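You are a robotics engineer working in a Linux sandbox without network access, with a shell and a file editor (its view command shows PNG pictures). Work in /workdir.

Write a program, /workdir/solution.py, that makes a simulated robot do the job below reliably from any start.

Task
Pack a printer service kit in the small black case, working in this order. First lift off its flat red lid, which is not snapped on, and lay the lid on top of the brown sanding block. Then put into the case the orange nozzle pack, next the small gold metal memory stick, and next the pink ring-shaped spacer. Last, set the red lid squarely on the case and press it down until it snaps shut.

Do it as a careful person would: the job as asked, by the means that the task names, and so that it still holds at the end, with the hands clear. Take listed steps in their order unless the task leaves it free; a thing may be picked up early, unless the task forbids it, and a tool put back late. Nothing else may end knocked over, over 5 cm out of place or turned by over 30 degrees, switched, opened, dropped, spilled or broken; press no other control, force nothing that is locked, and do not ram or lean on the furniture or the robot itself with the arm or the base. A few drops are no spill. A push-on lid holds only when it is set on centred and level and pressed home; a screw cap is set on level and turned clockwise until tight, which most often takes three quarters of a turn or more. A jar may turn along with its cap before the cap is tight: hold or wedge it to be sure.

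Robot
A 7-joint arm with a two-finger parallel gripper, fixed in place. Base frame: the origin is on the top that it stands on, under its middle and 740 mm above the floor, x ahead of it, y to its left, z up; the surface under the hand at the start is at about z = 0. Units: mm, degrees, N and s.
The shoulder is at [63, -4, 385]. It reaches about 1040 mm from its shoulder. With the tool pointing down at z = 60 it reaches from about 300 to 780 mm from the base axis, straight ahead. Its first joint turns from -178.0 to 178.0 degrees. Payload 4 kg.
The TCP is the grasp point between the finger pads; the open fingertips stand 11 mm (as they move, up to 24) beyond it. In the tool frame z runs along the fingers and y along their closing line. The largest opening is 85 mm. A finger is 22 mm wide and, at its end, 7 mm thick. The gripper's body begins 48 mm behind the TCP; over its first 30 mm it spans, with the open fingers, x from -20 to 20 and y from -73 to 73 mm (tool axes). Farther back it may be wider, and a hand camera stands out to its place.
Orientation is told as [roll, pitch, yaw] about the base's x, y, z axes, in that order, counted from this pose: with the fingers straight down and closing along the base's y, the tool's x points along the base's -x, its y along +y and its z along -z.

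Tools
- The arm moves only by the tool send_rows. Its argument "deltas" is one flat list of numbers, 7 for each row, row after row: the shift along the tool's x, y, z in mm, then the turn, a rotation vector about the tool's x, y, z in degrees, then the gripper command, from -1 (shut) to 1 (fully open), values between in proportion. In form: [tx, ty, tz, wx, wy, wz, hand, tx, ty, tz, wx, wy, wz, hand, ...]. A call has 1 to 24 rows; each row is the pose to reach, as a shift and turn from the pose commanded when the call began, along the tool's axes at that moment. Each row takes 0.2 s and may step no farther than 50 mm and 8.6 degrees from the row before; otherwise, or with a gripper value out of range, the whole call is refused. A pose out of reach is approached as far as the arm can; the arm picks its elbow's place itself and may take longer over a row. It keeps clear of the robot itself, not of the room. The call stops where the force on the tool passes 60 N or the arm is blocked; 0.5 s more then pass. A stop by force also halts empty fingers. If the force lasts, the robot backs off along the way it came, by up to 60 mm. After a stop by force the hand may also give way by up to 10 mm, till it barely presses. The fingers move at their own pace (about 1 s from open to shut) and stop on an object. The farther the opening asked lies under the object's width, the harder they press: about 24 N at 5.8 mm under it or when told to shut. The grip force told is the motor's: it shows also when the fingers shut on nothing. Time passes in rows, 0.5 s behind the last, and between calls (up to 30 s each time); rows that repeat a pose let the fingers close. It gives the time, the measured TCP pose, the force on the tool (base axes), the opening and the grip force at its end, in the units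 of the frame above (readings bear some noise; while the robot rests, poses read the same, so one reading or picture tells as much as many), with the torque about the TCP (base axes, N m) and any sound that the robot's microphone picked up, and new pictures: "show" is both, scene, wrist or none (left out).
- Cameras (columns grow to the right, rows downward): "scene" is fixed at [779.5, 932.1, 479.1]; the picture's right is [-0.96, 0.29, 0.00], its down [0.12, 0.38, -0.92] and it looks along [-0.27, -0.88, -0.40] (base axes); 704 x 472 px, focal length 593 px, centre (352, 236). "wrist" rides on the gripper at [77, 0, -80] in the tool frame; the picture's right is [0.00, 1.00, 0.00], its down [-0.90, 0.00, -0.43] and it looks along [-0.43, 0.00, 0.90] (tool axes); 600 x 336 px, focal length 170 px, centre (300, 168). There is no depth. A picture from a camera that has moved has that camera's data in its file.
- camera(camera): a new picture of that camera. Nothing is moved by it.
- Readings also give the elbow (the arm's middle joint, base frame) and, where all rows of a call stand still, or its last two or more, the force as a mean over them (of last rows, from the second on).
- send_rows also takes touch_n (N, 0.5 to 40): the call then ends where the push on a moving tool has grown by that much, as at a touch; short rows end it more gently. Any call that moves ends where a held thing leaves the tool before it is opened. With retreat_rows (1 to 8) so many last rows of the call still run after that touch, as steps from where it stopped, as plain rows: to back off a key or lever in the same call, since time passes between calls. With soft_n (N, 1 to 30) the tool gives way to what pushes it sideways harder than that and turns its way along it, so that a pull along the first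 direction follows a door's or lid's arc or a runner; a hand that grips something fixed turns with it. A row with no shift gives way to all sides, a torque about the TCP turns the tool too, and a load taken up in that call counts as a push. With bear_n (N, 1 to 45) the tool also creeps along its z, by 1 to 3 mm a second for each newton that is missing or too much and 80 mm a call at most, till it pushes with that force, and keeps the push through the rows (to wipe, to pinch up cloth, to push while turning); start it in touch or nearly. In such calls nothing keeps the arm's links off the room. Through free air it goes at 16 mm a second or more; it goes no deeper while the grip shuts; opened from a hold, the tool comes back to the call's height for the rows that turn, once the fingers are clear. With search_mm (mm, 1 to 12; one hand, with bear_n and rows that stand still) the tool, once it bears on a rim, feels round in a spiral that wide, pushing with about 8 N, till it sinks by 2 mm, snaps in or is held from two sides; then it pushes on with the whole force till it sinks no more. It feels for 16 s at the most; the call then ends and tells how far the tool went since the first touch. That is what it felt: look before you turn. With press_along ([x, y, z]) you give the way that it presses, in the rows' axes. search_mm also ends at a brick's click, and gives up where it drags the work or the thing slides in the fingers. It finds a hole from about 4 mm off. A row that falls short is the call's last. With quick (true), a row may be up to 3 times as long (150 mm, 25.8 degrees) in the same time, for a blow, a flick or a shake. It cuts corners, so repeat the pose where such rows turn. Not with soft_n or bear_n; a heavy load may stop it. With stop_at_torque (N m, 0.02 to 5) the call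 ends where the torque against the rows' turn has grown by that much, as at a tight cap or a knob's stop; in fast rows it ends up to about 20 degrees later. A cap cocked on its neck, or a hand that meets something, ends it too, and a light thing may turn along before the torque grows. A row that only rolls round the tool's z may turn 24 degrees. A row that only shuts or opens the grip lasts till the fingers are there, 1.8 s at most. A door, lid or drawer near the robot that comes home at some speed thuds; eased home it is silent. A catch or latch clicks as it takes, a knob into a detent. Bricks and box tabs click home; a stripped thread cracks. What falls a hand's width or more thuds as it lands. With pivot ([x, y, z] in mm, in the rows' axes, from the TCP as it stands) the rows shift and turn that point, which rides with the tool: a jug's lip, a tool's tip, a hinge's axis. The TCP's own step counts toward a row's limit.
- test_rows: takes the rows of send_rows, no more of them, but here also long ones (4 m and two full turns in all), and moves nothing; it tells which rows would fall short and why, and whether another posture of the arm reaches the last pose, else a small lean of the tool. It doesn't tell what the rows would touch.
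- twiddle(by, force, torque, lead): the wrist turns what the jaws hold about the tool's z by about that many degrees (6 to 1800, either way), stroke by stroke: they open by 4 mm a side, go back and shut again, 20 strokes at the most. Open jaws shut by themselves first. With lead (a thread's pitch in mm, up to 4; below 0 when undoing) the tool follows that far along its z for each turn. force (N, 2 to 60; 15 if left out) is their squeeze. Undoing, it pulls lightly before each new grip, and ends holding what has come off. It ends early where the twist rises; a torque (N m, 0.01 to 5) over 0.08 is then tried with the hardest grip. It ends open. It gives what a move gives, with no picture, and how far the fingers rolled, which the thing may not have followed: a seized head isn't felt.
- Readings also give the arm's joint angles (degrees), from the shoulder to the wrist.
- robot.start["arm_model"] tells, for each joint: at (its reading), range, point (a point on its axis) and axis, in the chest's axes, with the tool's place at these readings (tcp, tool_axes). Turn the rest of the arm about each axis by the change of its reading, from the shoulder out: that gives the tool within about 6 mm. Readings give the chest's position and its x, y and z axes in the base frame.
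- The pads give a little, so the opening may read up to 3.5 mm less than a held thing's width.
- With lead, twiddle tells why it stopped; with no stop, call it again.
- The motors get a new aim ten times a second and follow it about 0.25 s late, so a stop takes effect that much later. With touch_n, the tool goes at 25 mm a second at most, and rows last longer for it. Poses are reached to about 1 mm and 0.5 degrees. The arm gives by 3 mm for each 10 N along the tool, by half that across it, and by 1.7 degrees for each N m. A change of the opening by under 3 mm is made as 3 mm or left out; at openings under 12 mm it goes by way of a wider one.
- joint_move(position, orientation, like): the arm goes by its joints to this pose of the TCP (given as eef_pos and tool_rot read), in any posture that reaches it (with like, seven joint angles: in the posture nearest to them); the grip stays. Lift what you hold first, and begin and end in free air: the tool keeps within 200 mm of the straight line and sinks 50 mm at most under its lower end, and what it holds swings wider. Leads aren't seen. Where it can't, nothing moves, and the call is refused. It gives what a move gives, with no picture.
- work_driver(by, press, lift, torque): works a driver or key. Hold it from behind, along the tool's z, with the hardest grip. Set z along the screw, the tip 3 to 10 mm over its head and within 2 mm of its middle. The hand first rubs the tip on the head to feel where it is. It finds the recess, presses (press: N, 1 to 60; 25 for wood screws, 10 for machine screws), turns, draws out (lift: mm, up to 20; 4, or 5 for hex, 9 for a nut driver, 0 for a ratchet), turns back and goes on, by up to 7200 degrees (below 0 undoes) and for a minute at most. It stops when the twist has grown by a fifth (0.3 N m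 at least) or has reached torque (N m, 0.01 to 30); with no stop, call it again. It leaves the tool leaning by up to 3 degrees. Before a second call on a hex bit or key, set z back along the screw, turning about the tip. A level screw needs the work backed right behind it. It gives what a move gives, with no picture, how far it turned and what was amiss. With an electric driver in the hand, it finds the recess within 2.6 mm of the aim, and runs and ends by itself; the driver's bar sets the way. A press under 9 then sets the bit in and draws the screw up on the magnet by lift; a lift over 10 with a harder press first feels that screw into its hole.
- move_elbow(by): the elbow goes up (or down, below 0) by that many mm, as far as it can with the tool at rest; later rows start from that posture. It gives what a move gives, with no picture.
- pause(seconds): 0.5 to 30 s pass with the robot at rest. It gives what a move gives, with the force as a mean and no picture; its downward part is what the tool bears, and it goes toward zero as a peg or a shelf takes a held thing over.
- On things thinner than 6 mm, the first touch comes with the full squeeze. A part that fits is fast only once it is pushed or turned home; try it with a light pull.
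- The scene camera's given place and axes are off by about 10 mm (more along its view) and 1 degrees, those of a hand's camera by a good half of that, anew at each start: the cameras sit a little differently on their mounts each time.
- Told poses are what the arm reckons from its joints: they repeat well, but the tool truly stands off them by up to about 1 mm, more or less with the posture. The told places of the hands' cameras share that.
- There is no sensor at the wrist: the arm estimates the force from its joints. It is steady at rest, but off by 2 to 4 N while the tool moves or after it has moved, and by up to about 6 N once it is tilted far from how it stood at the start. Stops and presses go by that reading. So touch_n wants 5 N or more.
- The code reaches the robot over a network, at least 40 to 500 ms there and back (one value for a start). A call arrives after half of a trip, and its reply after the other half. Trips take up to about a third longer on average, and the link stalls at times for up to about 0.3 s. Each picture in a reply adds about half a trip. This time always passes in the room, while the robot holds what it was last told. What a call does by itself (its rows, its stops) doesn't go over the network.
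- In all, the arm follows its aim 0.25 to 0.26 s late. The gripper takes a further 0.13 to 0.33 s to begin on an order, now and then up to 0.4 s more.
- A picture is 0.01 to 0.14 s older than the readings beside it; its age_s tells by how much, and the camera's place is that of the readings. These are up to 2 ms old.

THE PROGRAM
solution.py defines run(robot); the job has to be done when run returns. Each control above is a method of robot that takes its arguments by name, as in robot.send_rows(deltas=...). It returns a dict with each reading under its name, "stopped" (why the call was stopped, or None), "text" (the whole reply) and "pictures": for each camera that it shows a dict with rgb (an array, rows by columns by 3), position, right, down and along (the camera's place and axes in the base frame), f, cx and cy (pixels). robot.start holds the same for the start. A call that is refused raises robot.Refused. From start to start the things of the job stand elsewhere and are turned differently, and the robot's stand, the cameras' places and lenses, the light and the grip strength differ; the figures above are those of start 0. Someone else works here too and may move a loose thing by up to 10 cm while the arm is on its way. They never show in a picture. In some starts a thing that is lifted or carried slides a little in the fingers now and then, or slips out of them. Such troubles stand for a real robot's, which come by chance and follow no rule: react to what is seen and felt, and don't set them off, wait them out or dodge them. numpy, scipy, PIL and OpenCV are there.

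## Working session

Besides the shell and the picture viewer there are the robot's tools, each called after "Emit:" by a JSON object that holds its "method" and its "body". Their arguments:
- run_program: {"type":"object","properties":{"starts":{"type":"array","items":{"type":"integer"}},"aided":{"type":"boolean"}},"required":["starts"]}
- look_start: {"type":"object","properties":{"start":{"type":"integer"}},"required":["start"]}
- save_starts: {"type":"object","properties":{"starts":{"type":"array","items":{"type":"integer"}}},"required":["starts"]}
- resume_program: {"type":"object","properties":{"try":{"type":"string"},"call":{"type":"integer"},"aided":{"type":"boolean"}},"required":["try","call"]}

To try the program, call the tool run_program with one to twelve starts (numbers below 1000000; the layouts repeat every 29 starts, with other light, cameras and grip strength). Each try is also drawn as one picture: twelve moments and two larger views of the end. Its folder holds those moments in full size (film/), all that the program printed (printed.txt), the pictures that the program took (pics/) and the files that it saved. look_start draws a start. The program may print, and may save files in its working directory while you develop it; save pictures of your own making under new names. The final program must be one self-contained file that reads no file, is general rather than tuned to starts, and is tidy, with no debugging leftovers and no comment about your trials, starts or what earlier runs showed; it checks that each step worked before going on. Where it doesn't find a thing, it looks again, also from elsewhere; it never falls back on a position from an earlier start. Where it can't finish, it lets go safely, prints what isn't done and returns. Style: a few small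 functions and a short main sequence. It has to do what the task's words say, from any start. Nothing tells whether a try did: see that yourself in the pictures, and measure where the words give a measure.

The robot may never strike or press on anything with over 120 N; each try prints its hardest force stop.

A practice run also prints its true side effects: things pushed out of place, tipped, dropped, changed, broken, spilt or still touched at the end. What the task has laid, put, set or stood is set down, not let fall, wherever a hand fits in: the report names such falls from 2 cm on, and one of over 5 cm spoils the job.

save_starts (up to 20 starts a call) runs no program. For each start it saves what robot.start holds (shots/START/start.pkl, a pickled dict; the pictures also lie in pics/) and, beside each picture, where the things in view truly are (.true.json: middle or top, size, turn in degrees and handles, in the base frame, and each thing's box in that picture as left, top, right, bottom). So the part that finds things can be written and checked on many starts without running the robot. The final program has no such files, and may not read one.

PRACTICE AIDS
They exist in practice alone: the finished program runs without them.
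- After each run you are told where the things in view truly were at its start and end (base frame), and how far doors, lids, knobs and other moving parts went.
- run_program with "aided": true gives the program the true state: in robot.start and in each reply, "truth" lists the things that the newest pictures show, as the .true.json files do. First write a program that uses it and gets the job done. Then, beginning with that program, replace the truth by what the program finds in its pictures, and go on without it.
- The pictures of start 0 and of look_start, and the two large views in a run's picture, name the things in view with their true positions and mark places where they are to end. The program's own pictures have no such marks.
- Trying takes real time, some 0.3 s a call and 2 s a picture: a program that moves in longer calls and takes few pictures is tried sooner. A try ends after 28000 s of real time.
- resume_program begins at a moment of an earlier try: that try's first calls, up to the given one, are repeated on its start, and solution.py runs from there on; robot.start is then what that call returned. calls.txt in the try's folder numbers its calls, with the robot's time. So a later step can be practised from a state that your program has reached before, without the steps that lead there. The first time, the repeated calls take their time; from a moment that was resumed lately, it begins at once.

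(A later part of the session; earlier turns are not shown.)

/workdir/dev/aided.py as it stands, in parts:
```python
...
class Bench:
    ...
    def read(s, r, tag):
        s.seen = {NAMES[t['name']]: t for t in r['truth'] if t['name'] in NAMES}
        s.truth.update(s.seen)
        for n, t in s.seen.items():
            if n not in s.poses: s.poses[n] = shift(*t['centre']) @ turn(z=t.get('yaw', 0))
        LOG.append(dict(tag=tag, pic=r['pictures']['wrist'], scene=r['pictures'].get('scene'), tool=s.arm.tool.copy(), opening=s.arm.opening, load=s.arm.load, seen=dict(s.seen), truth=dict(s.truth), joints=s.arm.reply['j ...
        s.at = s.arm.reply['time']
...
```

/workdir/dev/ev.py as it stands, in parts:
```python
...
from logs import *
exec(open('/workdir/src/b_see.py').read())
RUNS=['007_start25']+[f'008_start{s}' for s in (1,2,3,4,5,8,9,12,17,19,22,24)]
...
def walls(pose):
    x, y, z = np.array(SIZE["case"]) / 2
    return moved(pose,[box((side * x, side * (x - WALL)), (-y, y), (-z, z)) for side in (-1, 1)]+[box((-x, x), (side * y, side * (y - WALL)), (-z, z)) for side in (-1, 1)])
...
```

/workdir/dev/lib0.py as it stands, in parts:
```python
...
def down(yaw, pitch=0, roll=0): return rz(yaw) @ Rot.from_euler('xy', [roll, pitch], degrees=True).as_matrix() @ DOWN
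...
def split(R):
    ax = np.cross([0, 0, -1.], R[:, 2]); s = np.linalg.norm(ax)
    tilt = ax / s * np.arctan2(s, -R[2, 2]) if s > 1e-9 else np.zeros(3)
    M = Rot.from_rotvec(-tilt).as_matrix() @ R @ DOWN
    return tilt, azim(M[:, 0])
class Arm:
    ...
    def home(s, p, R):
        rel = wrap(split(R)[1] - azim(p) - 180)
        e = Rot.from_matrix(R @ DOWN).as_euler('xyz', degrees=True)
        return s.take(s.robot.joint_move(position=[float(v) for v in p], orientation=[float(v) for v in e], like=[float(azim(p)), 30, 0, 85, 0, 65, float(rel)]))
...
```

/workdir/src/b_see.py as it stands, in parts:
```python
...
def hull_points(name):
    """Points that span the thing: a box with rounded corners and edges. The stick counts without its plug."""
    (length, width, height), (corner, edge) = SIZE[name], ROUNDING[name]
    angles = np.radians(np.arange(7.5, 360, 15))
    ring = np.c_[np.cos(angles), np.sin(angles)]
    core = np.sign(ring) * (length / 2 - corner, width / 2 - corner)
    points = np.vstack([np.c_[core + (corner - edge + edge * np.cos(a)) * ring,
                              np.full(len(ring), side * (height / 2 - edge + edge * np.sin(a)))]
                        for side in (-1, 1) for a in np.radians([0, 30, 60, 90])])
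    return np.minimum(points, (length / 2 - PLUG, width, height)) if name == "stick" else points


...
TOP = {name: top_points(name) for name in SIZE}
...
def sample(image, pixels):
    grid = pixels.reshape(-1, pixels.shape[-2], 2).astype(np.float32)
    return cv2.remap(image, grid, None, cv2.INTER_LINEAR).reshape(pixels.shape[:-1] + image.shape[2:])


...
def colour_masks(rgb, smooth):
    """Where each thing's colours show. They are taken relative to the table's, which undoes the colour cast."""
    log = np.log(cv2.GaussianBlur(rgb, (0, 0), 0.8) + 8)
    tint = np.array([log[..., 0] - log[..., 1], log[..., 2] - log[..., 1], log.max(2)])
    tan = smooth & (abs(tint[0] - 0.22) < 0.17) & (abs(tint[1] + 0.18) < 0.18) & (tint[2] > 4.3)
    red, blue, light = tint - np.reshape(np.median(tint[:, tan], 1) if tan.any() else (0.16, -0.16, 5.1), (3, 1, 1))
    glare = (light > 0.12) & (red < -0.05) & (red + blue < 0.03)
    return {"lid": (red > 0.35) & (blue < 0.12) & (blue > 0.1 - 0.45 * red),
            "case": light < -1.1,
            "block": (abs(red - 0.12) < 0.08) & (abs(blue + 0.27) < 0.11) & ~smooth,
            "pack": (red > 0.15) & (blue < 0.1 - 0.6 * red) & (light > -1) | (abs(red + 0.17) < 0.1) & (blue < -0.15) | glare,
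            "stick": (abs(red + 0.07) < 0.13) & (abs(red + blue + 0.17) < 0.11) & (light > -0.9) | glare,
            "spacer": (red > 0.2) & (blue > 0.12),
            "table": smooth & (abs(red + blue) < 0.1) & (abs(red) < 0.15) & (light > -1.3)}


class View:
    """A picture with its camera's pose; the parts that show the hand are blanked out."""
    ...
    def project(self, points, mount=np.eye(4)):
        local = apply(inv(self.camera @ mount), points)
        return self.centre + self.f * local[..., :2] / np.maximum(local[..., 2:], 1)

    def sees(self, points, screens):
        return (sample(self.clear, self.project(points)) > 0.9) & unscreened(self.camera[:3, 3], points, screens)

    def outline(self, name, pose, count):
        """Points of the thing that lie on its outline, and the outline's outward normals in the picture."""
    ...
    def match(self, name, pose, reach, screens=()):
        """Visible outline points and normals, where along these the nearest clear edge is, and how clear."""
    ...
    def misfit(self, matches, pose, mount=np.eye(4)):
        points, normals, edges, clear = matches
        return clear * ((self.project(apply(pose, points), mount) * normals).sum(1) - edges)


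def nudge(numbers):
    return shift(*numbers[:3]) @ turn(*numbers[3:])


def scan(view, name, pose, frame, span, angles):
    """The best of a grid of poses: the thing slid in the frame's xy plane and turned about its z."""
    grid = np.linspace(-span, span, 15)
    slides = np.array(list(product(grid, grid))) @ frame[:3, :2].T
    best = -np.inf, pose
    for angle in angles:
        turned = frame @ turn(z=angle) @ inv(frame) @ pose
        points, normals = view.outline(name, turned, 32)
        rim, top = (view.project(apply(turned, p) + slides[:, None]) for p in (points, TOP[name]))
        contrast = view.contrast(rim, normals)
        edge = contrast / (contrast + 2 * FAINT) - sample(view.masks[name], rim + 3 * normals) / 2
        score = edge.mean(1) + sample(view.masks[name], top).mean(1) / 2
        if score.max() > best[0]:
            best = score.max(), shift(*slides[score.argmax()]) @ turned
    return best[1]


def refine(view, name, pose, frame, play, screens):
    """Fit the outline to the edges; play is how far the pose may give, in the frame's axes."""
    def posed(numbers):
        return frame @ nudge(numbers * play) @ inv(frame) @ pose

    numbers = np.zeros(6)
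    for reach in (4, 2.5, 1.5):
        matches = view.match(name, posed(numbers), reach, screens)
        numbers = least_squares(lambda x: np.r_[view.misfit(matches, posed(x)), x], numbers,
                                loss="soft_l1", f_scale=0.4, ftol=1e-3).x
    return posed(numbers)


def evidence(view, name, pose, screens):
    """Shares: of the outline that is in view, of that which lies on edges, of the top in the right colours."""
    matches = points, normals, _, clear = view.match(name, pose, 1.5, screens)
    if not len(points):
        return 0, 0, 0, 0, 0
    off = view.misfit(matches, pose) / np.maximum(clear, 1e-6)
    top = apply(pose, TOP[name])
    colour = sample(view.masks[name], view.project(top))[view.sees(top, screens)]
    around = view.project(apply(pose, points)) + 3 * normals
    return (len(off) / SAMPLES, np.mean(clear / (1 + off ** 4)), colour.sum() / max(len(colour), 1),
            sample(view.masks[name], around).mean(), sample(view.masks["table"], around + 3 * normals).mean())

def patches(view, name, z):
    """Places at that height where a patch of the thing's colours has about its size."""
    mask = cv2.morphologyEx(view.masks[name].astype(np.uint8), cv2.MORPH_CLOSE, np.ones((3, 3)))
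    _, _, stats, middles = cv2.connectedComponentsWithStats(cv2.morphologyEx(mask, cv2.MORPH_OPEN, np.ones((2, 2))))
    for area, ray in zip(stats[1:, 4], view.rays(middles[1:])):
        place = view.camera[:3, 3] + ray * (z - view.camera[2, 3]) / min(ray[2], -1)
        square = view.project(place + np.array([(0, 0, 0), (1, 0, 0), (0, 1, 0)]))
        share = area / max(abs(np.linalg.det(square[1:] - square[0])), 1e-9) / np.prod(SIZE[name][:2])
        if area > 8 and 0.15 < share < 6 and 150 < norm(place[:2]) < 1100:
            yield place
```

View /tmp/a.png

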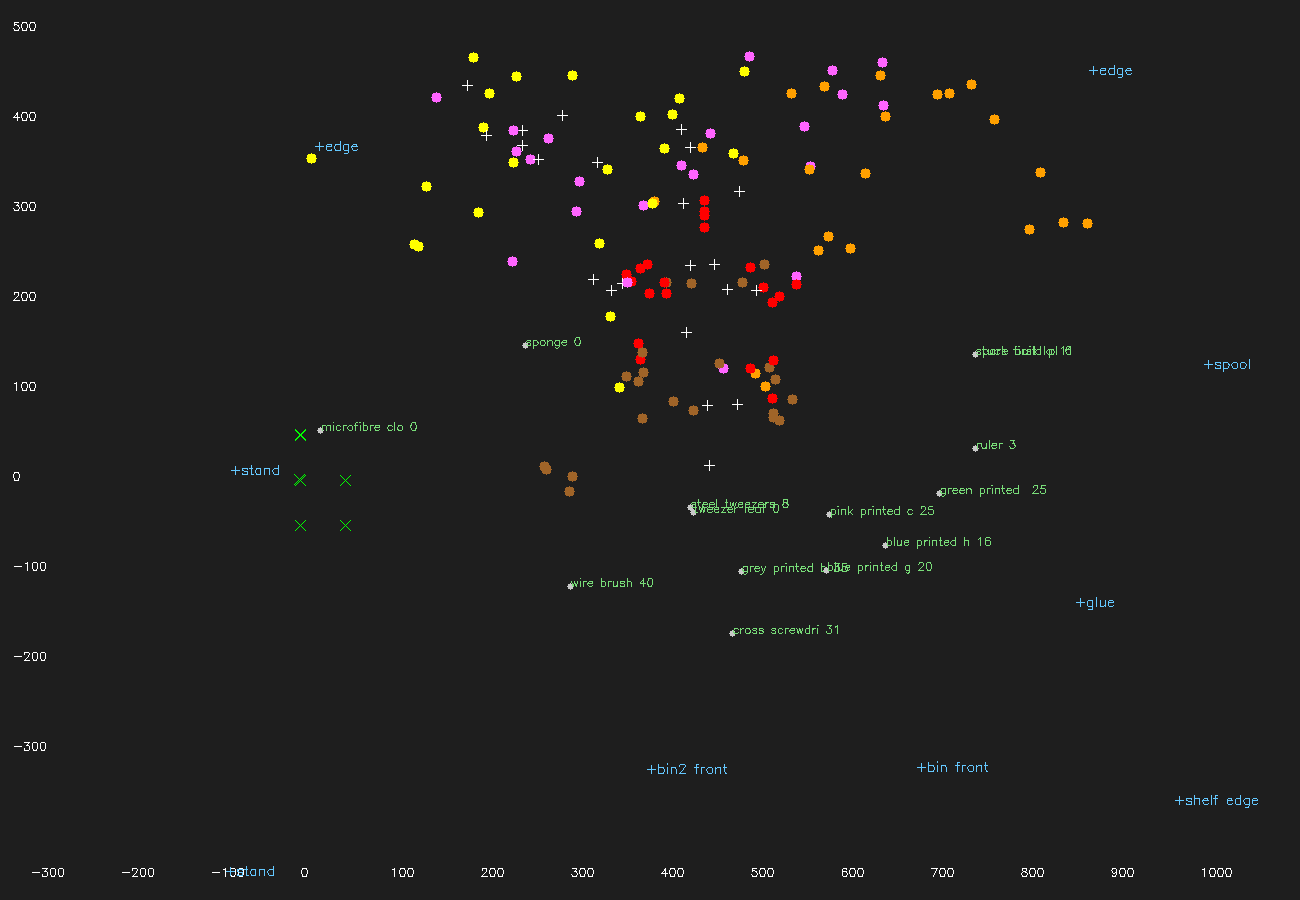

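```bash
cd /workdir && mkdir -p old && cp src/*.py old/ && cat > src/a_head.py <<'E'
"""Pack the printer service kit in the black case and snap its red lid shut.

Poses are 4x4 matrices in the base frame (mm). A thing's pose is that of its middle, with x along
its length. Things are found by their colours and measured by fitting their outlines to the edges
in the hand camera's pictures.
"""
from dataclasses import dataclass
from itertools import product

import cv2
import numpy as np
from numpy.linalg import inv, norm
from scipy.optimize import least_squares
from scipy.spatial.transform import Rotation

# A thing can lie on those listed before it.
SIZE = {"case": (110, 60, 60), "block": (110, 62, 30), "lid": (112, 62, 12),
        "pack": (80, 40, 18), "stick": (50, 16, 6), "spacer": (22, 22, 20)}
ROUNDING = {"case": (4, 2), "block": (4, 4), "lid": (3.5, 3.5),       # radii of corners and of edges
            "pack": (1, 0.8), "stick": (8, 0.8), "spacer": (11, 1)}
WALL, FLOOR, RIM = 3, 4, 60     # of the case
PLUG = 13.5                     # length of the stick's plug
PACK_PITCH = 52                 # the fingers don't fit in beside the pack, so it goes in nose first

SHOULDER, UPPER_ARM, FOREARM, HAND = (60, 0, 385), 421, 314, 310
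OPEN = 85
CLEAR = 85                      # hand and load travel above this height
TOUCH = 6                       # N

FAINT = 0.03                    # edges weaker than this are noise or shadows
SAMPLES = 60                    # points on an outline
LIKELY, SURE, CERTAIN = 0.35, 0.5, 0.75     # scores of a fit
# How far a fit may shift (mm) and turn (degrees) a thing that lies flat, lies anyhow or is held.
FLAT, FREE, HELD = np.array([(30, 30, 0, 0, 0, 30), (30, 30, 10, 10, 10, 30), (2, 2, 0.3, 0.3, 0.3, 3)])


class Retry(Exception):
    """A step went wrong and has to be begun anew."""


class GiveUp(Exception):
    """The job can't be finished."""


# ---------------------------------------------------------------- geometry

def shift(x=0.0, y=0.0, z=0.0):
    pose = np.eye(4)
    pose[:3, 3] = x, y, z
    return pose


def turn(x=0.0, y=0.0, z=0.0):
    """The turn by a rotation vector in degrees."""
    pose = np.eye(4)
    pose[:3, :3] = cv2.Rodrigues(np.radians([x, y, z]))[0]
    return pose


def nudge(numbers):
    return shift(*numbers[:3]) @ turn(*numbers[3:])


def apply(pose, points):
    return points @ pose[:3, :3].T + pose[:3, 3]


def wrap(angle, period=360):
    return (angle + period / 2) % period - period / 2


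def bearing(vector):
    return np.degrees(np.arctan2(vector[1], vector[0]))


def rotation_vector(pose):
    return Rotation.from_matrix(pose[:3, :3]).as_rotvec(degrees=True)


def tilt_to(direction):
    """The rotation vector that tilts straight down to that direction."""
    axis = np.cross((0, 0, -1), direction)
    return axis / max(norm(axis), 1e-9) * np.degrees(np.arctan2(norm(axis), -direction[2]))


def close(a, b, distance, angle):
    return norm(a[:3, 3] - b[:3, 3]) < distance and norm(rotation_vector(inv(a) @ b)) < angle


def lowest(pose, size):
    return pose[2, 3] - np.abs(pose[2, :3]) @ size / 2


def highest(pose, size):
    return 2 * pose[2, 3] - lowest(pose, size)


def resting(name, pose, z):
    return shift(z=z - lowest(pose, SIZE[name])) @ pose


def box(x, y, z):
    """A box, as pose and size, from its spans along the axes."""
    spans = np.array([x, y, z], float)
    return shift(*spans.mean(1)), np.abs(spans[:, 1] - spans[:, 0])


def moved(pose, boxes, margin=0):
    return [(pose @ place, np.add(size, 2 * margin)) for place, size in boxes]


def solid(name, pose):
    """The thing as boxes; the case is its four walls."""
    if name != "case":
        return [(pose, SIZE[name])]
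    x, y, z = np.array(SIZE[name]) / 2
    return moved(pose, [box((side * x, side * (x - WALL)), (-y, y), (-z, z)) for side in (-1, 1)]
                 + [box((-x, x), (side * y, side * (y - WALL)), (-z, z)) for side in (-1, 1)])


def gap(boxes, others):
    """Least room between two sets of boxes, by separating axes; negative if they overlap."""
    (a, size_a), (b, size_b) = (map(np.array, zip(*group)) for group in (boxes, others))
    axes_a, axes_b = np.broadcast_arrays(a[:, None, :3, :3].swapaxes(2, 3), b[None, :, :3, :3].swapaxes(2, 3))
    crossed = np.cross(axes_a[:, :, :, None], axes_b[:, :, None]).reshape(len(a), len(b), 9, 3)
    axes = np.concatenate([axes_a, axes_b, crossed / np.maximum(norm(crossed, axis=3, keepdims=True), 1e-6)], 2)
    between = np.abs(np.einsum("abki,abi->abk", axes, a[:, None, :3, 3] - b[None, :, :3, 3]))
    half_a = np.einsum("abkj,aj->abk", np.abs(axes @ axes_a.swapaxes(2, 3)), size_a / 2)
    half_b = np.einsum("abkj,bj->abk", np.abs(axes @ axes_b.swapaxes(2, 3)), size_b / 2)
    return np.where(norm(axes, axis=3) > 0.5, between - half_a - half_b, -np.inf).max(2).min()


# ---------------------------------------------------------------- the arm

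def pointing_down(heading=0.0, lean=0.0):
    """Tool turn with the camera on the side of heading and the fingertips leaning that way."""
    return turn(z=heading) @ turn(y=-lean) @ turn(x=180)


def fingertip(opening):
    """How far the fingertips stand beyond the TCP; they swing on 57.5 mm links."""
    return np.sqrt(57.5 ** 2 - (opening / 2 - 5.5) ** 2) - 33


def hand_boxes(opening):
    """The hand in the tool frame: two fingertips, two fingers, two knuckles, links, wrist and camera."""
    tip, half, links = fingertip(opening), opening / 2, 62 + opening / 7
    fingers = [box((-wide, wide), (side * half, side * (half + thick)), (tip - end, tip - start))
               for wide, thick, start, end in ((11, 7, 0, 6.5), (11, 13.5, 6.5, 39), (20, 32, 39, 66))
               for side in (-1, 1)]
    return fingers + [box((-20, 20), (-links, links), (-100, tip - 66)),
                      box((-58, 42), (-42, 42), (-300, -72)),
                      box((40, 100), (-20, 20), (-150, -68))]


def tool_at(joints):
    a, b, c, d, e, f, g = joints
    elbow = shift(*SHOULDER) @ turn(z=a) @ turn(y=b) @ turn(z=-c) @ shift(z=UPPER_ARM)
    return elbow @ turn(y=d) @ shift(z=FOREARM) @ turn(z=-e) @ turn(y=f) @ turn(z=180 - g) @ shift(z=HAND)


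def posture(tool):
    """The joint angles for a tool pose, with the elbow straight up."""
    wrist = apply(tool, np.array([0, 0, -HAND])) - SHOULDER
    bend = np.arccos(np.clip((wrist @ wrist - UPPER_ARM ** 2 - FOREARM ** 2) / (2 * UPPER_ARM * FOREARM), -1, 1))
    pitch = np.arccos(wrist[2] / norm(wrist)) - np.arctan2(FOREARM * np.sin(bend), UPPER_ARM + FOREARM * np.cos(bend))
    swing, pitch, bend = bearing(wrist), np.degrees(pitch), np.degrees(bend)
    rest = turn(y=-pitch - bend) @ turn(z=-swing) @ tool
    side = wrap(bearing(rest[:, 2]), 180)
    rest = turn(z=-side) @ rest
    flex = np.degrees(np.arctan2(rest[0, 2], rest[2, 2]))
    return np.array([swing, pitch, 0, bend, -side, flex, wrap(180 - bearing((turn(y=-flex) @ rest)[:, 0]))])


def strain(tool):
    """How near a tool pose takes the joints to their limits; infinite if it is out of reach."""
    bend, _, flex, roll = np.abs(posture(tool)[3:])
    if not 22 < bend < 142 or flex > 110 or roll > 160:
        return np.inf
    return (max(0, 42 - bend, bend - 136) / 7 + max(0, 12 - flex) / 12
            + roll / 200 + max(0, roll - 115) / 15)


class Arm:
    """Moves to poses in the base frame and keeps the newest readings."""

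    def __init__(self, robot):
        self.robot = robot
        self.asked = OPEN       # the opening last asked for
        self.load = None        # name of the held thing and its pose in the tool frame
        self.taken_at = None
        self.snapped = False
        self.note(robot.start)

    def note(self, reply):
        """Keep the readings; True if something stopped the tool."""
        self.opening, self.joints = reply["grip_width"], np.array(reply["joint angles"])
        self.tool = shift(*reply["eef_pos"])
        self.tool[:3, :3] = Rotation.from_euler("xyz", reply["tool_rot"], degrees=True).as_matrix() * (-1, 1, -1)
        self.snapped |= "snap" in str(reply.get("heard"))
        if self.load and (self.opening < 5 or "left the tool" in str(reply["stopped"])):
            name, self.load = self.load[0], None
            raise Retry(f"the {name} slipped out")
        return bool(reply["stopped"])

    def move(self, goal, step=20, rows=2, **options):
        """Go in a straight line; True if something stopped the tool."""
        change = inv(self.tool) @ goal
        numbers = np.r_[change[:3, 3], rotation_vector(change)]
        rows = int(np.clip(np.ceil(max(norm(numbers[:3]) / step, norm(numbers[3:]) / 5)), rows, 24))
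        deltas = [[*numbers * (k + 1) / rows, 2 * self.asked / OPEN - 1] for k in range(rows)]
        return self.note(self.robot.send_rows(deltas=np.ravel(deltas).tolist(), **options))

    def feel(self, goal):
        """Move gently; True if the tool touched something on the way."""
        return self.move(goal, step=4, touch_n=TOUCH)

    def grip(self, opening):
        self.asked = min(opening, OPEN)
        self.move(self.tool)

    def headroom(self, tool):
        parts = hand_boxes(self.opening) + (solid(*self.load) if self.load else [])
        return min(lowest(*part) for part in moved(tool, parts)) - CLEAR

    def above(self, tool):
        """The pose straight over this one in which hand and load clear everything on the bench."""
        return shift(z=max(0, -self.headroom(tool))) @ tool

    def rise(self, extra=0):
        goal = shift(z=extra) @ self.above(self.tool)
        if not close(self.tool, goal, 2, 1) and self.move(goal, step=15):
            raise Retry("the hand was stopped on its way up")

    def swing(self, tool, joints):
        angles = Rotation.from_matrix(tool[:3, :3] * (-1, 1, -1)).as_euler("xyz", degrees=True)
        if self.note(self.robot.joint_move(position=tool[:3, 3].tolist(), orientation=angles.tolist(),
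                                           like=joints.tolist())):
            raise Retry("the hand was stopped on its way")

    def travel(self, goal):
        """Go over the things on the bench to the pose above goal, by the joints so that the elbow stays up."""
        goal = top = self.above(goal)
        self.rise()
        for _ in range(8):
            if min(self.headroom(tool_at(joints)) for joints in np.linspace(self.joints, posture(top), 15)) > -7:
                break
            self.rise(20)
            top = shift(z=20) @ top
        legs = 1 + int(np.abs(posture(top) - self.joints)[:6].max() // 45)
        for joints in np.linspace(self.joints, posture(top), legs + 1)[1:-1]:
            self.swing(tool_at(joints), joints)
        self.swing(top, posture(top))
        if top is not goal:
            self.move(goal)
E
python3 - <<'E'
s=open('/workdir/src/b_see.py').read()
s=s.replace('''The stick counts without its plug."""''','''The stick shows as its gold top alone."""''')
s=s.replace('''    return np.minimum(points, (length / 2 - PLUG, width, height)) if name == "stick" else points''','''    return points.clip((-length, -width, 0), (length / 2 - PLUG, width, height)) if name == "stick" else points''')
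s=s.replace('glare = (light > 0.12) & (red < -0.05) & (red + blue < 0.03)','glare = (light > 0.12) & (abs(red + 0.15) < 0.1) & (red + blue < 0.03)')
s=s[:s.index('def nudge(')]+'''def scan(view, name, pose, frame, span, angles):
    """The best of a grid of poses: the thing slid in the frame's xy plane and turned about its z."""
    grid = np.linspace(-span, span, 15)
    slides = np.array(list(product(grid, grid))) @ frame[:3, :2].T
    best = -np.inf, pose
    for angle in angles:
        turned = frame @ turn(z=angle) @ inv(frame) @ pose
        points, normals = view.outline(name, turned, 32)
        rim, top = (view.project(apply(turned, p) + slides[:, None]) for p in (points, TOP[name]))
        contrast = view.contrast(rim, normals)
        on_rim = contrast / (contrast + 2 * FAINT) - sample(view.masks[name], rim + 3 * normals) / 2
        on_top = sample(view.masks[name], top)
        score = (on_rim - sample(view.clear, rim) / 2).mean(1) + (on_top - sample(view.clear, top) / 2).mean(1) / 2
        if score.max() > best[0]:
            best = score.max(), shift(*slides[score.argmax()]) @ turned
    return best[1]


@dataclass
class Fit:
    pose: np.ndarray
    score: float        # from 0 to 1
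    bare: float         # share of bare table round it


def judge(view, name, pose, screens):
    """A good fit has edges all round its outline, and the thing's colours inside it but not outside."""
    matches = points, normals, _, clear = view.match(name, pose, 1.5, screens)
    top = apply(pose, TOP[name])
    inside = sample(view.masks[name], view.project(top))[view.sees(top, screens)]
    if len(points) < SAMPLES / 4 or not len(inside):
        return Fit(pose, 0, 0)
    support = clear / (1 + (view.misfit(matches, pose) / np.maximum(clear, 1e-6)) ** 4)
    weakest = np.convolve(np.r_[support, support], np.ones(9) / 9, "valid").min()
    rim = view.project(apply(pose, points))
    score = ((0.7 * support.mean() + 0.3 * weakest) * min(1, inside.mean() / 0.4) * min(1, 2 * len(points) / SAMPLES)
             * np.sqrt(1 - sample(view.masks[name], rim + 3 * normals).mean()))
    return Fit(pose, score, sample(view.masks["table"], rim + 7 * normals).mean())


def refine(view, name, pose, frame, play, screens=()):
    """Fit the outline to the nearest edges; play is how far the pose may give, in the frame's axes."""
    def posed(numbers):
        return frame @ nudge(numbers * play) @ inv(frame) @ pose

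    numbers = np.zeros(6)
    for reach in (4, 2.5, 1.5):
        matches = view.match(name, posed(numbers), reach, screens)
        numbers = least_squares(lambda x: np.r_[view.misfit(matches, posed(x)), x], numbers,
                                loss="soft_l1", f_scale=0.4, ftol=1e-3).x
    return judge(view, name, posed(numbers), screens)


def settle(view, name, pose, screens):
    """The best fit near a pose, with the thing at the same height unless it clearly lies otherwise."""
    frame = shift(*pose[:3, 3])
    pose = scan(view, name, pose, frame, 2 + SIZE[name][0] / 16, range(-8, 9, 2))
    flat = refine(view, name, pose, frame, FLAT, screens)
    if name in ("lid", "pack") and 0.2 < flat.score < CERTAIN:
        free = refine(view, name, refine(view, name, flat.pose, frame, FREE, screens).pose, frame, FREE, screens)
        if free.score > CERTAIN > flat.score + 0.1:
            return free
    return flat


'''+s[s.index('def patches('):]
open('/workdir/src/b_see.py','w').write(s)
E
cat > src/c_bench.py <<'E'


# ---------------------------------------------------------------- keeping track of the things

class Bench:
    """Looks for the things and remembers where they were last seen."""

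    def __init__(self, arm):
        self.arm = arm
        self.home = arm.tool[:3, 3].copy()      # the hand starts over the open part of the bench
        self.mount = np.eye(4)                  # how the hand camera stands off its told place
        self.poses = {}
        self.tried = []                         # grips that were used before

    def look(self):
        hand = moved(self.arm.tool, hand_boxes(self.arm.opening)[:7], 1)
        self.view = View(self.arm.robot.camera(camera="wrist")["pictures"]["wrist"], self.mount, hand)

    def obstacles(self, *left_out):
        return [part for name, pose in self.poses.items() if name not in left_out for part in solid(name, pose)]

    def screens(self, name):
        """The boxes that may hide the thing."""
        load = self.arm.load
        if load and load[0] != name:
            return self.obstacles(name, load[0]) + moved(self.arm.tool, solid(*load), 3)
        return self.obstacles(name)

    def supports(self, name, place=None):
        """The known things that this one could lie on, at that place or anywhere."""
        known = [other for other in list(SIZE)[:list(SIZE).index(name)] if other in self.poses]
        return [other for other in known if place is None
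                or (np.abs(apply(inv(self.poses[other]), place[:3])) < np.array(SIZE[other]) / 2)[:2].all()]

    def under(self, name):
        return self.supports(name, self.poses[name][:, 3])

    def floors(self, name, place=None):
        """The heights that the thing could lie at."""
        if "case" not in self.poses and name == "lid":
            return {RIM + 1}
        supports = self.supports(name, place)
        heights = {round(highest(self.poses[other], SIZE[other])) for other in supports}
        if "case" in supports and name != "lid":
            heights.add(FLOOR)
        return heights | ({0} if place is None or not supports else set())

    def sightings(self, view, name, near=None):
        """Fits for all patches of the thing's colours."""
        for z in self.floors(name):
            for place in patches(view, name, z + SIZE[name][2]):
                if z in self.floors(name, place) and (near is None or norm((place - near[:3, 3])[:2]) < 170):
                    for roll in (0, 90) if name == "spacer" else (0,):
                        pose = resting(name, shift(*place) @ turn(x=roll), z)
                        pose = scan(view, name, pose, shift(*place), 0.35 * SIZE[name][0], range(0, 360, 10))
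                        yield settle(view, name, pose, self.screens(name))

    def best_fit(self, name, near):
        """The thing in the newest picture, at that pose or not far from it."""
        fit = settle(self.view, name, near, self.screens(name))
        if fit.score > CERTAIN:
            return fit
        return max([fit, *self.sightings(self.view, name, near)], key=lambda other: other.score + 0.1 * (other is fit))

    def remember(self, name, pose):
        """Note a new pose, and take along what lies on the thing."""
        if name in self.poses and name in ("case", "block"):
            pose = pose @ turn(z=0 if pose[:, 0] @ self.poses[name][:, 0] > 0 else 180)
            for other in [other for other in self.poses if name in self.under(other)]:
                self.poses[other] = pose @ inv(self.poses[name]) @ self.poses[other]
        self.poses[name] = pose

    def spot(self, name):
        """True if the newest picture shows the thing, at or near its last place."""
        fit = self.best_fit(name, self.poses[name])
        if fit.score > SURE:
            self.remember(name, fit.pose)
        return fit.score > SURE

    def viewpoint(self, place, distance, roll=0):
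        """A tool pose that points at the place from the open part of the bench, and past the load."""
        tilt = turn(*tilt_to(place - (*self.home[:2], 700)))
        poses = [shift(*place) @ tilt @ pointing_down(bearing(place) + roll * share, lean)
                 @ shift(y=100 * bool(self.arm.load), z=-distance) for lean in (0, 15, -15, 30) for share in (1, 0)]
        return next((pose for pose in poses if strain(self.arm.above(pose)) < np.inf), None)

    def confirm(self, name, pose, roll):
        """Go and see from nearer and nearer whether the thing is there."""
        for distance, needed in ((230, LIKELY), (120, SURE)):
            viewpoint = self.viewpoint(pose[:3, 3], distance, roll)
            if viewpoint is None:
                return False
            self.arm.travel(viewpoint)
            self.look()
            fit = self.best_fit(name, pose)
            if fit.score < needed:
                return False
            pose = fit.pose
        self.remember(name, pose)
        return True

    def find(self, name):
        """Search the whole bench with both cameras, from more and more sides; True if the thing was found."""
        doubted = []

        def promise(fit):
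            supported = self.supports(name, fit.pose[:, 3]) or name == "lid"
            doubts = sum(norm((place - fit.pose)[:2, 3]) < 60 for place in doubted)
            return fit.score * (1 if supported else min(1, 0.4 + 2 * fit.bare)) - 0.2 * doubts

        for swing, roll in ((None, 0), (0, 70), (25, 0), (-25, -70), (25, 70), (0, -70), (-25, 0)):
            if swing is not None:
                self.arm.travel(turn(z=bearing(self.home) + swing) @ shift(520, 0, 260) @ pointing_down(roll, 25 * (roll == 0)))
            self.look()
            scene = View(self.arm.robot.camera(camera="scene")["pictures"]["scene"])
            fits = [*self.sightings(self.view, name), *self.sightings(scene, name)]
            if name in self.poses:
                fits.append(Fit(self.poses[name], 0.8, 1))
            for _ in range(2):
                fit = max(fits, key=promise, default=None)
                if fit and promise(fit) > LIKELY:
                    if self.confirm(name, fit.pose, roll):
                        return True
                    doubted.append(fit.pose)
        return False

    def locate(self, name):
        """Bring the thing's pose up to date, from the newest picture if that will do."""
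        if not (name in self.poses and self.spot(name) or self.find(name)):
            raise GiveUp(f"the {name} can't be found")

    def check_load(self):
        """See whether the held thing has slid or turned between the fingers."""
        (name, held), tool = self.arm.load, self.arm.tool
        pads = tool @ shift(z=fingertip(self.arm.opening) - 6) @ turn(x=90)
        fit = refine(self.view, name, tool @ held, pads, HELD)
        if fit.score < CERTAIN and name in ("lid", "pack"):
            slid = refine(self.view, name, scan(self.view, name, tool @ held, pads, 18, range(-36, 37, 4)), pads, HELD)
            fit = slid if slid.score > fit.score + 0.1 else fit
        if fit.score > SURE:
            self.arm.load = name, inv(tool) @ fit.pose

    def calibrate(self):
        """Work out how the hand camera really sits, from the lid as seen from several sides."""
        self.locate("lid")
        shots = []
        for roll, lean, distance in ((0, 25, 190), (100, 0, 130), (-100, 0, 130), (0, -10, 150), (0, 0, 70)):
            place = self.poses["lid"][:3, 3]
            tool = shift(*place) @ pointing_down(bearing(place) + roll, lean) @ shift(z=-distance)
            if strain(tool) < np.inf:
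                self.arm.travel(tool)
                self.look()
                lid = self.best_fit("lid", self.poses["lid"]).pose
                lid = lid @ turn(z=0 if lid[:, 0] @ self.poses["lid"][:, 0] > 0 else 180)
                lid = refine(self.view, "lid", lid, shift(*place), FREE).pose
                shots.append((self.view, self.view.match("lid", lid, 1.5)))
        lid, play = shift(*place[:2], RIM + 7) @ turn(z=bearing(lid[:, 0])), np.r_[8, 8, 8, 1, 1, 1, FLAT]

        def misfits(numbers):
            mount, change = nudge((numbers * play)[:6]), nudge((numbers * play)[6:])
            return np.concatenate([view.misfit(matches, lid @ change, mount) for view, matches in shots] + [numbers])

        result = least_squares(misfits, np.zeros(12), loss="soft_l1", f_scale=0.4)
        if np.percentile(np.abs(result.fun), 90) > 1.5:
            raise Retry("the views of the lid don't agree")
        self.mount = self.mount @ nudge((result.x * play)[:6])
        self.poses["lid"] = lid @ nudge((result.x * play)[6:])
        self.poses["case"] = resting("case", self.poses["lid"], 0)
E
git -C /workdir status >/dev/null 2>&1; mv src/c_plan.py src/d_plan.py; mv src/d_job.py src/e_job.py; ls src
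```

```text
a_head.py
b_see.py
c_bench.py
d_plan.py
e_job.py
```

```bash
cd /workdir && cat > src/d_plan.py <<'E'


# ---------------------------------------------------------------- choosing grips and places

@dataclass
class Grip:
    thing: np.ndarray       # the thing's pose, its axes named to suit the grip
    tool: np.ndarray
    width: float            # between the fingers when they hold it
    opening: float          # to come down with
    cost: float


def grips_at(thing, tip, heading, lean, width, cost):
    """A wide and a narrow grip that end with the fingertips' middle at tip, in the thing's frame."""
    tool = thing @ shift(*tip) @ pointing_down(heading, lean) @ shift(z=-fingertip(width))
    return [Grip(thing, tool, width, min(OPEN, width + 20), cost), Grip(thing, tool, width, min(OPEN, width + 8), cost + 1)]


def plain_grips(name, pose, headings, leans, offsets=(0,)):
    """Grips from above: across the thing at headings 0 and 180, else along it."""
    length, width, height = SIZE[name]
    for heading, lean, offset in product(headings, leans, offsets):
        lengthwise, slope = heading % 180 == 90, np.sin(np.radians(lean))
        if not (lengthwise and offset):
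            tip = apply(turn(z=heading), np.array([offset + 8 * slope, 0, max(1, height - 13) - height / 2 + 11 * abs(slope)]))
            yield from grips_at(pose, tip, heading, lean, length if lengthwise else width,
                                2 * lengthwise + abs(offset) / 15 + abs(lean) / 25)


def tail_grips(pack):
    """Grips on the pack's tail that leave the fingertips just over the rim when its nose is on the case's floor."""
    length, width, height = SIZE["pack"]
    pitch = np.radians(PACK_PITCH)
    for yaw, lean, heading in product((0, 180), (50, 42, 34, 26, 18, 10, 0), (0, 180)):
        slope = np.radians(lean)
        up = 2.5 + 22 * np.sin(slope)           # the fingertips' front corner, from the pack's underside
        back = (RIM + 1.5 - FLOOR - up * np.cos(pitch)) / np.sin(pitch)
        tip = length / 2 - back - 11 * np.cos(slope), 0, up - 11 * np.sin(slope) - height / 2
        yield from grips_at(pack @ turn(z=yaw), tip, heading, -lean if heading else lean, width, abs(lean - 42) / 12)


def grips_for(name, pose):
    if name == "lid":
        return plain_grips(name, pose, (0, 180), (0, -8, 8, -16, 16, 28), (0, -20, 20))
    if name == "pack":
        return tail_grips(pose)
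    if name == "stick":
        return plain_grips(name, pose, (0, 90, 180, 270), (0, -15, 15, -26, 26), (0, -10, 10))
    standing = abs(pose[2, 2]) > 0.7            # on its side, the spacer is taken by its flat ends
    yaws = range(0, 180, 20) if standing else [bearing(pose[:, 2]) + 90]
    return (grip for yaw in yaws
            for grip in plain_grips(name, shift(*pose[:3, 3]) @ turn(z=yaw), (0, 180), (0, -12, 12, 24, 36)))


def places_for(bench, name, support):
    """Poses in which the thing may be set down, each with a cost."""
    base, (length, _, height) = bench.poses[support], SIZE[name]
    if support == "block":
        spots = [(shift(x, y) @ turn(z=yaw), np.hypot(x, y) / 5 + yaw % 180 / 60)
                 for x, y, yaw in product((0, -12, 12), (0, -7, 7, -14, 14), (0, 90, 180, 270))]
        z = SIZE["block"][2]
    elif name == "lid":
        spots, z = [(turn(z=yaw), 0) for yaw in (0, 180)], RIM
    elif name == "pack":                        # its nose so far forward that it has room to settle flat
        pitch = np.radians(PACK_PITCH)
        x = SIZE["case"][0] / 2 - WALL - 4 - (length * np.cos(pitch) + height * np.sin(pitch)) / 2
        spots, z = [(turn(z=yaw) @ shift(x) @ turn(y=PACK_PITCH), 0) for yaw in (0, 180)], FLOOR
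    else:                                       # on the pack, the stick on one half and the spacer on the other
        spots = [(shift(x, y) @ turn(z=yaw), (20 - abs(x)) / 5 + abs(y) / 5) for x, y, yaw
                 in product((-20, -17, -7, 7, 17, 20), (0, -5, 5, -10, 10), range(0, 360, 180 if name == "stick" else 90))]
        z = FLOOR + SIZE["pack"][2]
    return [(resting(name, base @ spot, z), cost) for spot, cost in spots]


def crowding(boxes, others):
    room = gap(boxes, others)
    return np.inf if room < -4 else max(0, 4 - room) ** 2 / 3 + 20 * (room < 1)


def taking_cost(bench, name, grip):
    hand = moved(grip.tool, hand_boxes(grip.opening))
    if min(lowest(*part) for part in hand[4:]) < 15:
        return np.inf
    repeats = sum(close(grip.tool, old.tool, 8, 15) and grip.opening == old.opening for old in bench.tried)
    return (grip.cost + strain(grip.tool) + strain(shift(z=CLEAR) @ grip.tool) + 2 * repeats
            + crowding(moved(np.eye(4), hand, 1), bench.obstacles(name, *bench.under(name))))


def best_place(bench, name, places, held, width):
    """Cost, tool pose and resulting pose for the best way to set down a thing that is held so."""
    best = np.inf, None, None
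    for place, cost in sorted(places, key=lambda option: option[1]):
        if cost >= best[0]:
            break
        z = lowest(place, SIZE[name])
        beside = bench.obstacles(name, *[other for other, pose in bench.poses.items()
                                         if highest(pose, SIZE[other]) < z + 2])
        options = [(place, cost)]
        if name in ("stick", "spacer"):         # these may also be set down on an edge, with the tool upright
            tilt = tilt_to((place @ inv(held))[:3, 2])
            tipped = shift(*place[:3, 3]) @ turn(*-tilt) @ shift(*-place[:3, 3]) @ place
            options.append((resting(name, tipped, z), cost + 0.2 + (norm(tilt) / 12) ** 2))
        for thing, total in options:
            tool = thing @ inv(held)
            total += strain(tool) + strain(shift(z=60) @ tool)
            if total < best[0]:
                total += crowding(moved(tool, hand_boxes(width + 5.5)), beside) + crowding(solid(name, thing), beside)
            if total < best[0]:
                best = total, tool, resting(name, shift(*place[:3, 3]) @ turn(z=bearing(place[:, 0])), z)
    return best


def best_grip(bench, name, grips, places):
    """The grip that best allows both taking the thing and setting it down; None if there is none."""
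    best, known = (np.inf, None), {}
    costs = [(taking_cost(bench, name, grip) - 0.7 * close(grip.tool, bench.arm.tool, 130, 12), grip) for grip in grips]
    for cost, grip in sorted(costs, key=lambda option: option[0]):
        if cost >= best[0]:
            break
        held = inv(grip.tool) @ grip.thing
        key = tuple(held.round(1).flat)
        if key not in known:
            known[key] = best_place(bench, name, places, held, grip.width)[0]
        if cost + known[key] < best[0]:
            best = cost + known[key], grip
    return best[1]
E
cat > src/e_job.py <<'E'


# ---------------------------------------------------------------- taking and setting down

def take(arm, bench, name, grips_for, places):
    """Take the thing with a grip that lets it be set down on one of the places; False if there is no such grip."""
    for attempt in range(5):
        grip = best_grip(bench, name, grips_for(name, bench.poses[name]), places)
        if grip is None:
            return False
        arm.grip(grip.opening)
        hover = arm.above(shift(z=50) @ grip.tool)
        if attempt and close(arm.tool, hover, 15, 12):
            break
        arm.travel(hover)
        bench.look()
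        bench.locate(name)
    else:
        raise Retry(f"the {name} doesn't stay put")
    bench.tried.append(grip)
    arm.move(hover)
    if arm.feel(grip.tool) and arm.tool[2, 3] > grip.tool[2, 3] + 7:
        raise Retry(f"the fingers met something beside the {name}")
    held = inv(arm.tool) @ grip.thing
    arm.grip(0)
    if abs(arm.opening - grip.width + 1) > 4:
        raise Retry(f"the fingers missed the {name}")
    arm.load, arm.taken_at = (name, shift(y=-held[1, 3]) @ held), arm.tool
    del bench.poses[name]
    arm.rise(10)
    return True


def lower(arm, goal):
    """Bring the load straight down, and let go only once it is felt to rest there."""
    arm.move(arm.above(goal))
    if not arm.feel(shift(z=-7) @ goal) or arm.tool[2, 3] > goal[2, 3] + 8:
        raise Retry(f"the {arm.load[0]} didn't come to rest where it should")
    arm.load = None
    arm.grip(arm.opening + 6)
    arm.move(arm.above(shift(z=55) @ arm.tool), step=10)


def put_back(arm):
    arm.travel(arm.taken_at)
    arm.feel(shift(z=-7) @ arm.taken_at)
    arm.load = None
    arm.grip(arm.opening + 8)
    arm.rise(30)


def set_down(arm, bench, support):
    """Look at the load and its support from the side and from above, then set it down."""
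    name = arm.load[0]
    for aside in (100, 0, 0, 0):
        _, goal, pose = best_place(bench, name, places_for(bench, name, support), arm.load[1], arm.opening)
        if goal is None:
            put_back(arm)
            raise Retry(f"the {name} can't be set down as it is held")
        if not aside and close(arm.tool, arm.above(goal), 10, 8):
            lower(arm, goal)
            bench.poses[name] = pose
            return
        views = [goal @ shift(y=side * aside) for side in (-1, 1)]
        arm.travel(min(views, key=lambda tool: strain(arm.above(tool)) + norm(tool[:2, 3] - bench.home[:2]) / 200))
        bench.look()
        bench.check_load()
        if not bench.spot(support) and (aside or name != "lid"):     # from above, the lid hides its support
            bench.locate(support)
    raise Retry(f"the {support} doesn't stay put")


def turn_round(arm, bench, name):
    """Turn a far thing on the spot, so that an end of it comes within reach."""
    pose = bench.poses[name]
    places = [(pose @ turn(z=yaw), abs(wrap(bearing(pose[:, 0]) + yaw - bearing(pose[:, 3]), 180)) / 8)
              for yaw in (-60, -45, -30, 30, 45, 60)]
    if not take(arm, bench, name, lambda *thing: plain_grips(*thing, (0, 90, 180, 270), range(0, 51, 10)), places):
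        raise GiveUp(f"the {name} is out of reach")
    _, goal, pose = best_place(bench, name, places, arm.load[1], arm.opening)
    if goal is None:
        return put_back(arm)
    arm.travel(goal)
    lower(arm, goal)
    bench.poses[name] = pose


# ---------------------------------------------------------------- the steps of the job

def survey(arm, bench):
    arm.travel(shift(*bench.home[:2], 260) @ pointing_down(bearing(bench.home), 10))
    bench.look()
    if "case" not in bench.poses:
        bench.calibrate()
    for name in SIZE:
        if name not in bench.poses:
            bench.locate(name)


def in_place(bench, name, support):
    pose = bench.poses[name]
    if name != "lid":
        return support in bench.under(name) and highest(pose, SIZE[name]) < RIM
    leeway = (3, 3) if support == "case" else (10, 15)
    return any(close(pose, place, *leeway) for place, _ in places_for(bench, name, support))


def carry(arm, bench, name, support):
    if not arm.load:
        if name not in bench.poses:
            bench.locate(name)
        if name != "lid" and in_place(bench, name, support):
            return
        if not take(arm, bench, name, grips_for, places_for(bench, name, support)):
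            turn_round(arm, bench, name)
            raise Retry(f"the {name} had to be turned first")
    set_down(arm, bench, support)
    bench.look()
    if name != "lid":
        bench.spot(support)
    bench.locate(name)
    if not (in_place(bench, name, support) or arm.snapped):
        raise Retry(f"the {name} isn't in its place")


def close_case(arm, bench):
    """Set the lid on and press its middle with the shut fingers, harder and harder until it is heard to snap."""
    if not arm.snapped:
        carry(arm, bench, "lid", "case")
    lid = bench.poses["lid"]
    tools = [lid @ shift(z=6) @ pointing_down(heading, lean) @ shift(z=-fingertip(0))
             for lean in (0, -10, 10) for heading in (0, 90, 180, 270)]
    tool = min(tools, key=lambda tool: strain(tool) + 100 * (1 + tool[2, 2]) - close(tool, arm.tool, 130, 45))
    arm.grip(0)
    arm.travel(shift(z=20) @ tool)
    if not arm.feel(shift(z=-5) @ tool):
        raise Retry("the lid wasn't felt")
    for force in (20, 30, 40):
        arm.move(arm.tool, rows=6, bear_n=force)
        if arm.snapped:
            break
    arm.rise(80)
    arm.grip(OPEN)
    bench.look()
    bench.locate("lid")
    if not arm.snapped:
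        raise Retry("the lid didn't snap shut")


def persist(arm, bench, step, *arguments):
    """Do a step, beginning it anew when it goes wrong."""
    for _ in range(9):
        try:
            arm.rise()
            return step(arm, bench, *arguments)
        except (Retry, arm.robot.Refused) as trouble:
            reason = trouble
            if not arm.load:
                arm.grip(arm.opening + 8)
    raise GiveUp(reason)


def stand_clear(arm):
    """Put back what is held and lift the hand away, as far as that can be done."""
    try:
        if arm.load:
            put_back(arm)
        arm.rise(80)
    except (Retry, arm.robot.Refused) as trouble:
        print(f"The hand couldn't be cleared: {trouble}.")


STEPS = [("find the things", survey),
         ("lay the lid on the sanding block", carry, "lid", "block"),
         ("put the nozzle pack into the case", carry, "pack", "case"),
         ("put the memory stick into the case", carry, "stick", "case"),
         ("put the spacer into the case", carry, "spacer", "case"),
         ("snap the lid shut on the case", close_case)]


def run(robot):
    arm = Arm(robot)
    bench = Bench(arm)
    for number, (_, *step) in enumerate(STEPS):
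        try:
            persist(arm, bench, *step)
        except GiveUp as reason:
            stand_clear(arm)
            print(f"Stopped: {reason}. Not done: {'; '.join(later[0] for later in STEPS[number:])}.")
            return
E
cat > dev/debug.py <<'E'


import pickle, traceback, time as _time
NAMES={'fuse case lid':'lid','fuse case':'case','sanding block':'block','nozzle pack':'pack','metal memory stick':'stick','pink printed spacer':'spacer'}
LOG=[]; EV=[]; ST={'t':0,'truth':{}}
def say(*a, show=True):
    s=f"{ST['t']:.0f} "+' '.join(str(x) for x in a); EV.append(s)
    if show: print(s)
class Guard:
    def __init__(s, robot, budget):
        s.robot, s.budget, s.start, s.Refused = robot, budget, robot.start, robot.Refused
    def __getattr__(s, name):
        def call(**kw):
            s.budget -= 1
            if s.budget < 0: raise SystemError('call budget')
            try: r = getattr(s.robot, name)(**kw)
            except s.Refused as e: say('REFUSED', name, str(e)[:150]); raise
            ST['t'] = r.get('time', ST['t'])
            if name != 'camera': EV.append(f"{ST['t']:.0f} #{450-s.budget} {name} {r['eef_pos']} {np.round(r['joint angles']).astype(int).tolist()} w{r['grip_width']} F{r['ft_force']} {r['stopped']} {r.get('heard')}")
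            if r.get('heard') and 'snap' not in str(r['heard']): say('heard', r['heard'])
            if 'out of reach' in r['text']: say('reach', r['text'].split('out of reach')[1][:80], r['joint angles'])
            if name == 'camera':
                seen = {NAMES[t['name']]: t for t in r.get('truth', []) if t['name'] in NAMES}; ST['truth'].update(seen); arm = ST['arm']; b = ST['bench']
                LOG.append(dict(tag=kw['camera'], t=ST['t'], pic=r['pictures'][kw['camera']], tool=arm.tool.copy(), opening=arm.opening, load=arm.load, seen=seen, truth=dict(ST['truth']), poses=dict(b.poses), mount=b.mount))
                EV.append(f"pic {len(LOG)-1} {kw['camera']}")
            return r
        return call
def wrapfn(owner, name, after):
    f = getattr(owner, name) if not isinstance(owner, dict) else owner[name]
    def g(*a, **k):
        r = f(*a, **k); after(r, *a, **k); return r
    if isinstance(owner, dict): owner[name] = g
    else: setattr(owner, name, g)
def err(name, pose):
    t = LOG[-1]['seen'].get(name)
    return (pose[:3, 3] - t['centre']).round(1).tolist() if t else pose[:3, 3].round().tolist()
wrapfn(Bench, '__init__', lambda r, b, arm: ST.update(bench=b, arm=arm))
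wrapfn(Bench, 'best_fit', lambda f, b, n, near: say('fit', n, round(f.score, 2), err(n, f.pose), 'moved', round(norm((f.pose - near)[:3, 3])), show=False))
wrapfn(Bench, 'confirm', lambda ok, b, n, p, roll: say('confirm', n, p[:3, 3].round(), ok, 'pic', len(LOG) - 1, show=not ok))
wrapfn(Bench, 'spot', lambda ok, b, n: ok or say('not spotted', n, 'pic', len(LOG) - 1, show=not (b.arm.load and b.arm.load[0] == 'lid')))
wrapfn(Bench, 'calibrate', lambda r, b: say('mount', b.mount[:3, 3].round(1), show=False))
wrapfn(Bench, 'check_load', lambda r, b: say('load', b.arm.load[0], b.arm.load[1][:3, 3].round(1), err(b.arm.load[0], b.arm.tool @ b.arm.load[1]), show=False))
wrapfn(globals(), 'best_grip', lambda g, b, n, *a: say('grip', n, g and (g.width, g.opening, round(g.cost, 1), g.tool[:3, 3].round(), round(norm(tilt_to(g.tool[:3, 2])))), show=False))
_ri = Retry.__init__
def _init(s, *a): say('RETRY', *a); _ri(s, *a)
Retry.__init__ = _init
_run = run
def run(robot):
    t = _time.process_time()
    try: _run(Guard(robot, 450)); print('end', round(ST['t']), 'snapped', ST['arm'].snapped, 'cpu', round(_time.process_time() - t))
    except Exception: print(traceback.format_exc()[-700:])
    finally: pickle.dump(LOG, open('log.pkl', 'wb')); open('events.txt', 'w').write('\n'.join(EV))
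E
cat > build.sh <<'E'
#!/bin/sh
cd /workdir; cat src/a_head.py src/b_see.py src/c_bench.py src/d_plan.py src/e_job.py > solution.py
[ "$1" = final ] || cat dev/debug.py >> solution.py
python3 -m py_compile solution.py && wc -l solution.py
E
chmod +x build.sh; ./build.sh
cat > dev/plan_test.py <<'E'
import json,time,sys,types,pickle
exec(''.join(open(f'/workdir/src/{f}.py').read() for f in('a_head','b_see','c_bench','d_plan','e_job')))
NAMES={'fuse case lid':'lid','fuse case':'case','sanding block':'block','nozzle pack':'pack','metal memory stick':'stick','pink printed spacer':'spacer'}
for s in range(29):
    d=pickle.load(open(f'shots/{s}/start.pkl','rb')); arm=Arm(types.SimpleNamespace(start=d)); b=Bench(arm)
    if s<3: print((tool_at(arm.joints)-arm.tool).round(2)[:3].tolist(), (tool_at(posture(arm.tool))-arm.tool).round(2).max())
    for t in json.load(open(f'shots/{s}/pics/000_scene.true.json'))['things']:
        if t['name'] in NAMES: b.poses[NAMES[t['name']]]=shift(*t['centre'])@turn(z=t['yaw'])
    o=[];t0=time.time()
    for name,sup in (('lid','block'),('pack','case'),('stick','case'),('spacer','case'),('lid','case')):
        pl=places_for(b,name,sup); gr=best_grip(b,name,grips_for(name,b.poses[name]),pl)
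        if not gr: o.append(name+' NONE'); b.poses[name]=resting(name,b.poses['case'],4); continue
        held=inv(gr.tool)@gr.thing; c=taking_cost(b,name,gr)
        c2,tool,th=best_place(b,name,pl,held,gr.width)
        o.append(f"{name[:3]} {c:.0f}+{c2:.0f} w{gr.width}/{gr.opening} l{norm(tilt_to(gr.tool[:3,2])):.0f}>{norm(tilt_to(tool[:3,2])):.0f}"+(str((inv(b.poses['case'])@th)[:2,3].round().astype(int)) if name[0]=='s' else ''))
        b.poses[name]=th if name!='pack' else resting(name,b.poses['case'],4)
    print(s,'|'.join(o),f'{time.time()-t0:.0f}s')
E
python3 dev/plan_test.py
```

```text
996 solution.py
[[0.0, 0.0, -0.0, 2.16], [0.0, -0.0, -0.0, -0.1], [0.0, -0.0, 0.0, -1.42]] 0.0Traceback (most recent call last):
  File "/workdir/dev/plan_test.py", line 11, in <module>
    pl=places_for(b,name,sup); gr=best_grip(b,name,grips_for(name,b.poses[name]),pl)
                                  ~~~~~~~~~^^^^^^^^^^^^^^^^^^^^^^^^^^^^^^^^^^^^^^^^^
  File "<string>", line 751, in best_grip
  File "<string>", line 735, in best_place
  File "<string>", line 704, in crowding
  File "<string>", line 123, in gap
ValueError: not enough values to unpack (expected 2, got 0)
```

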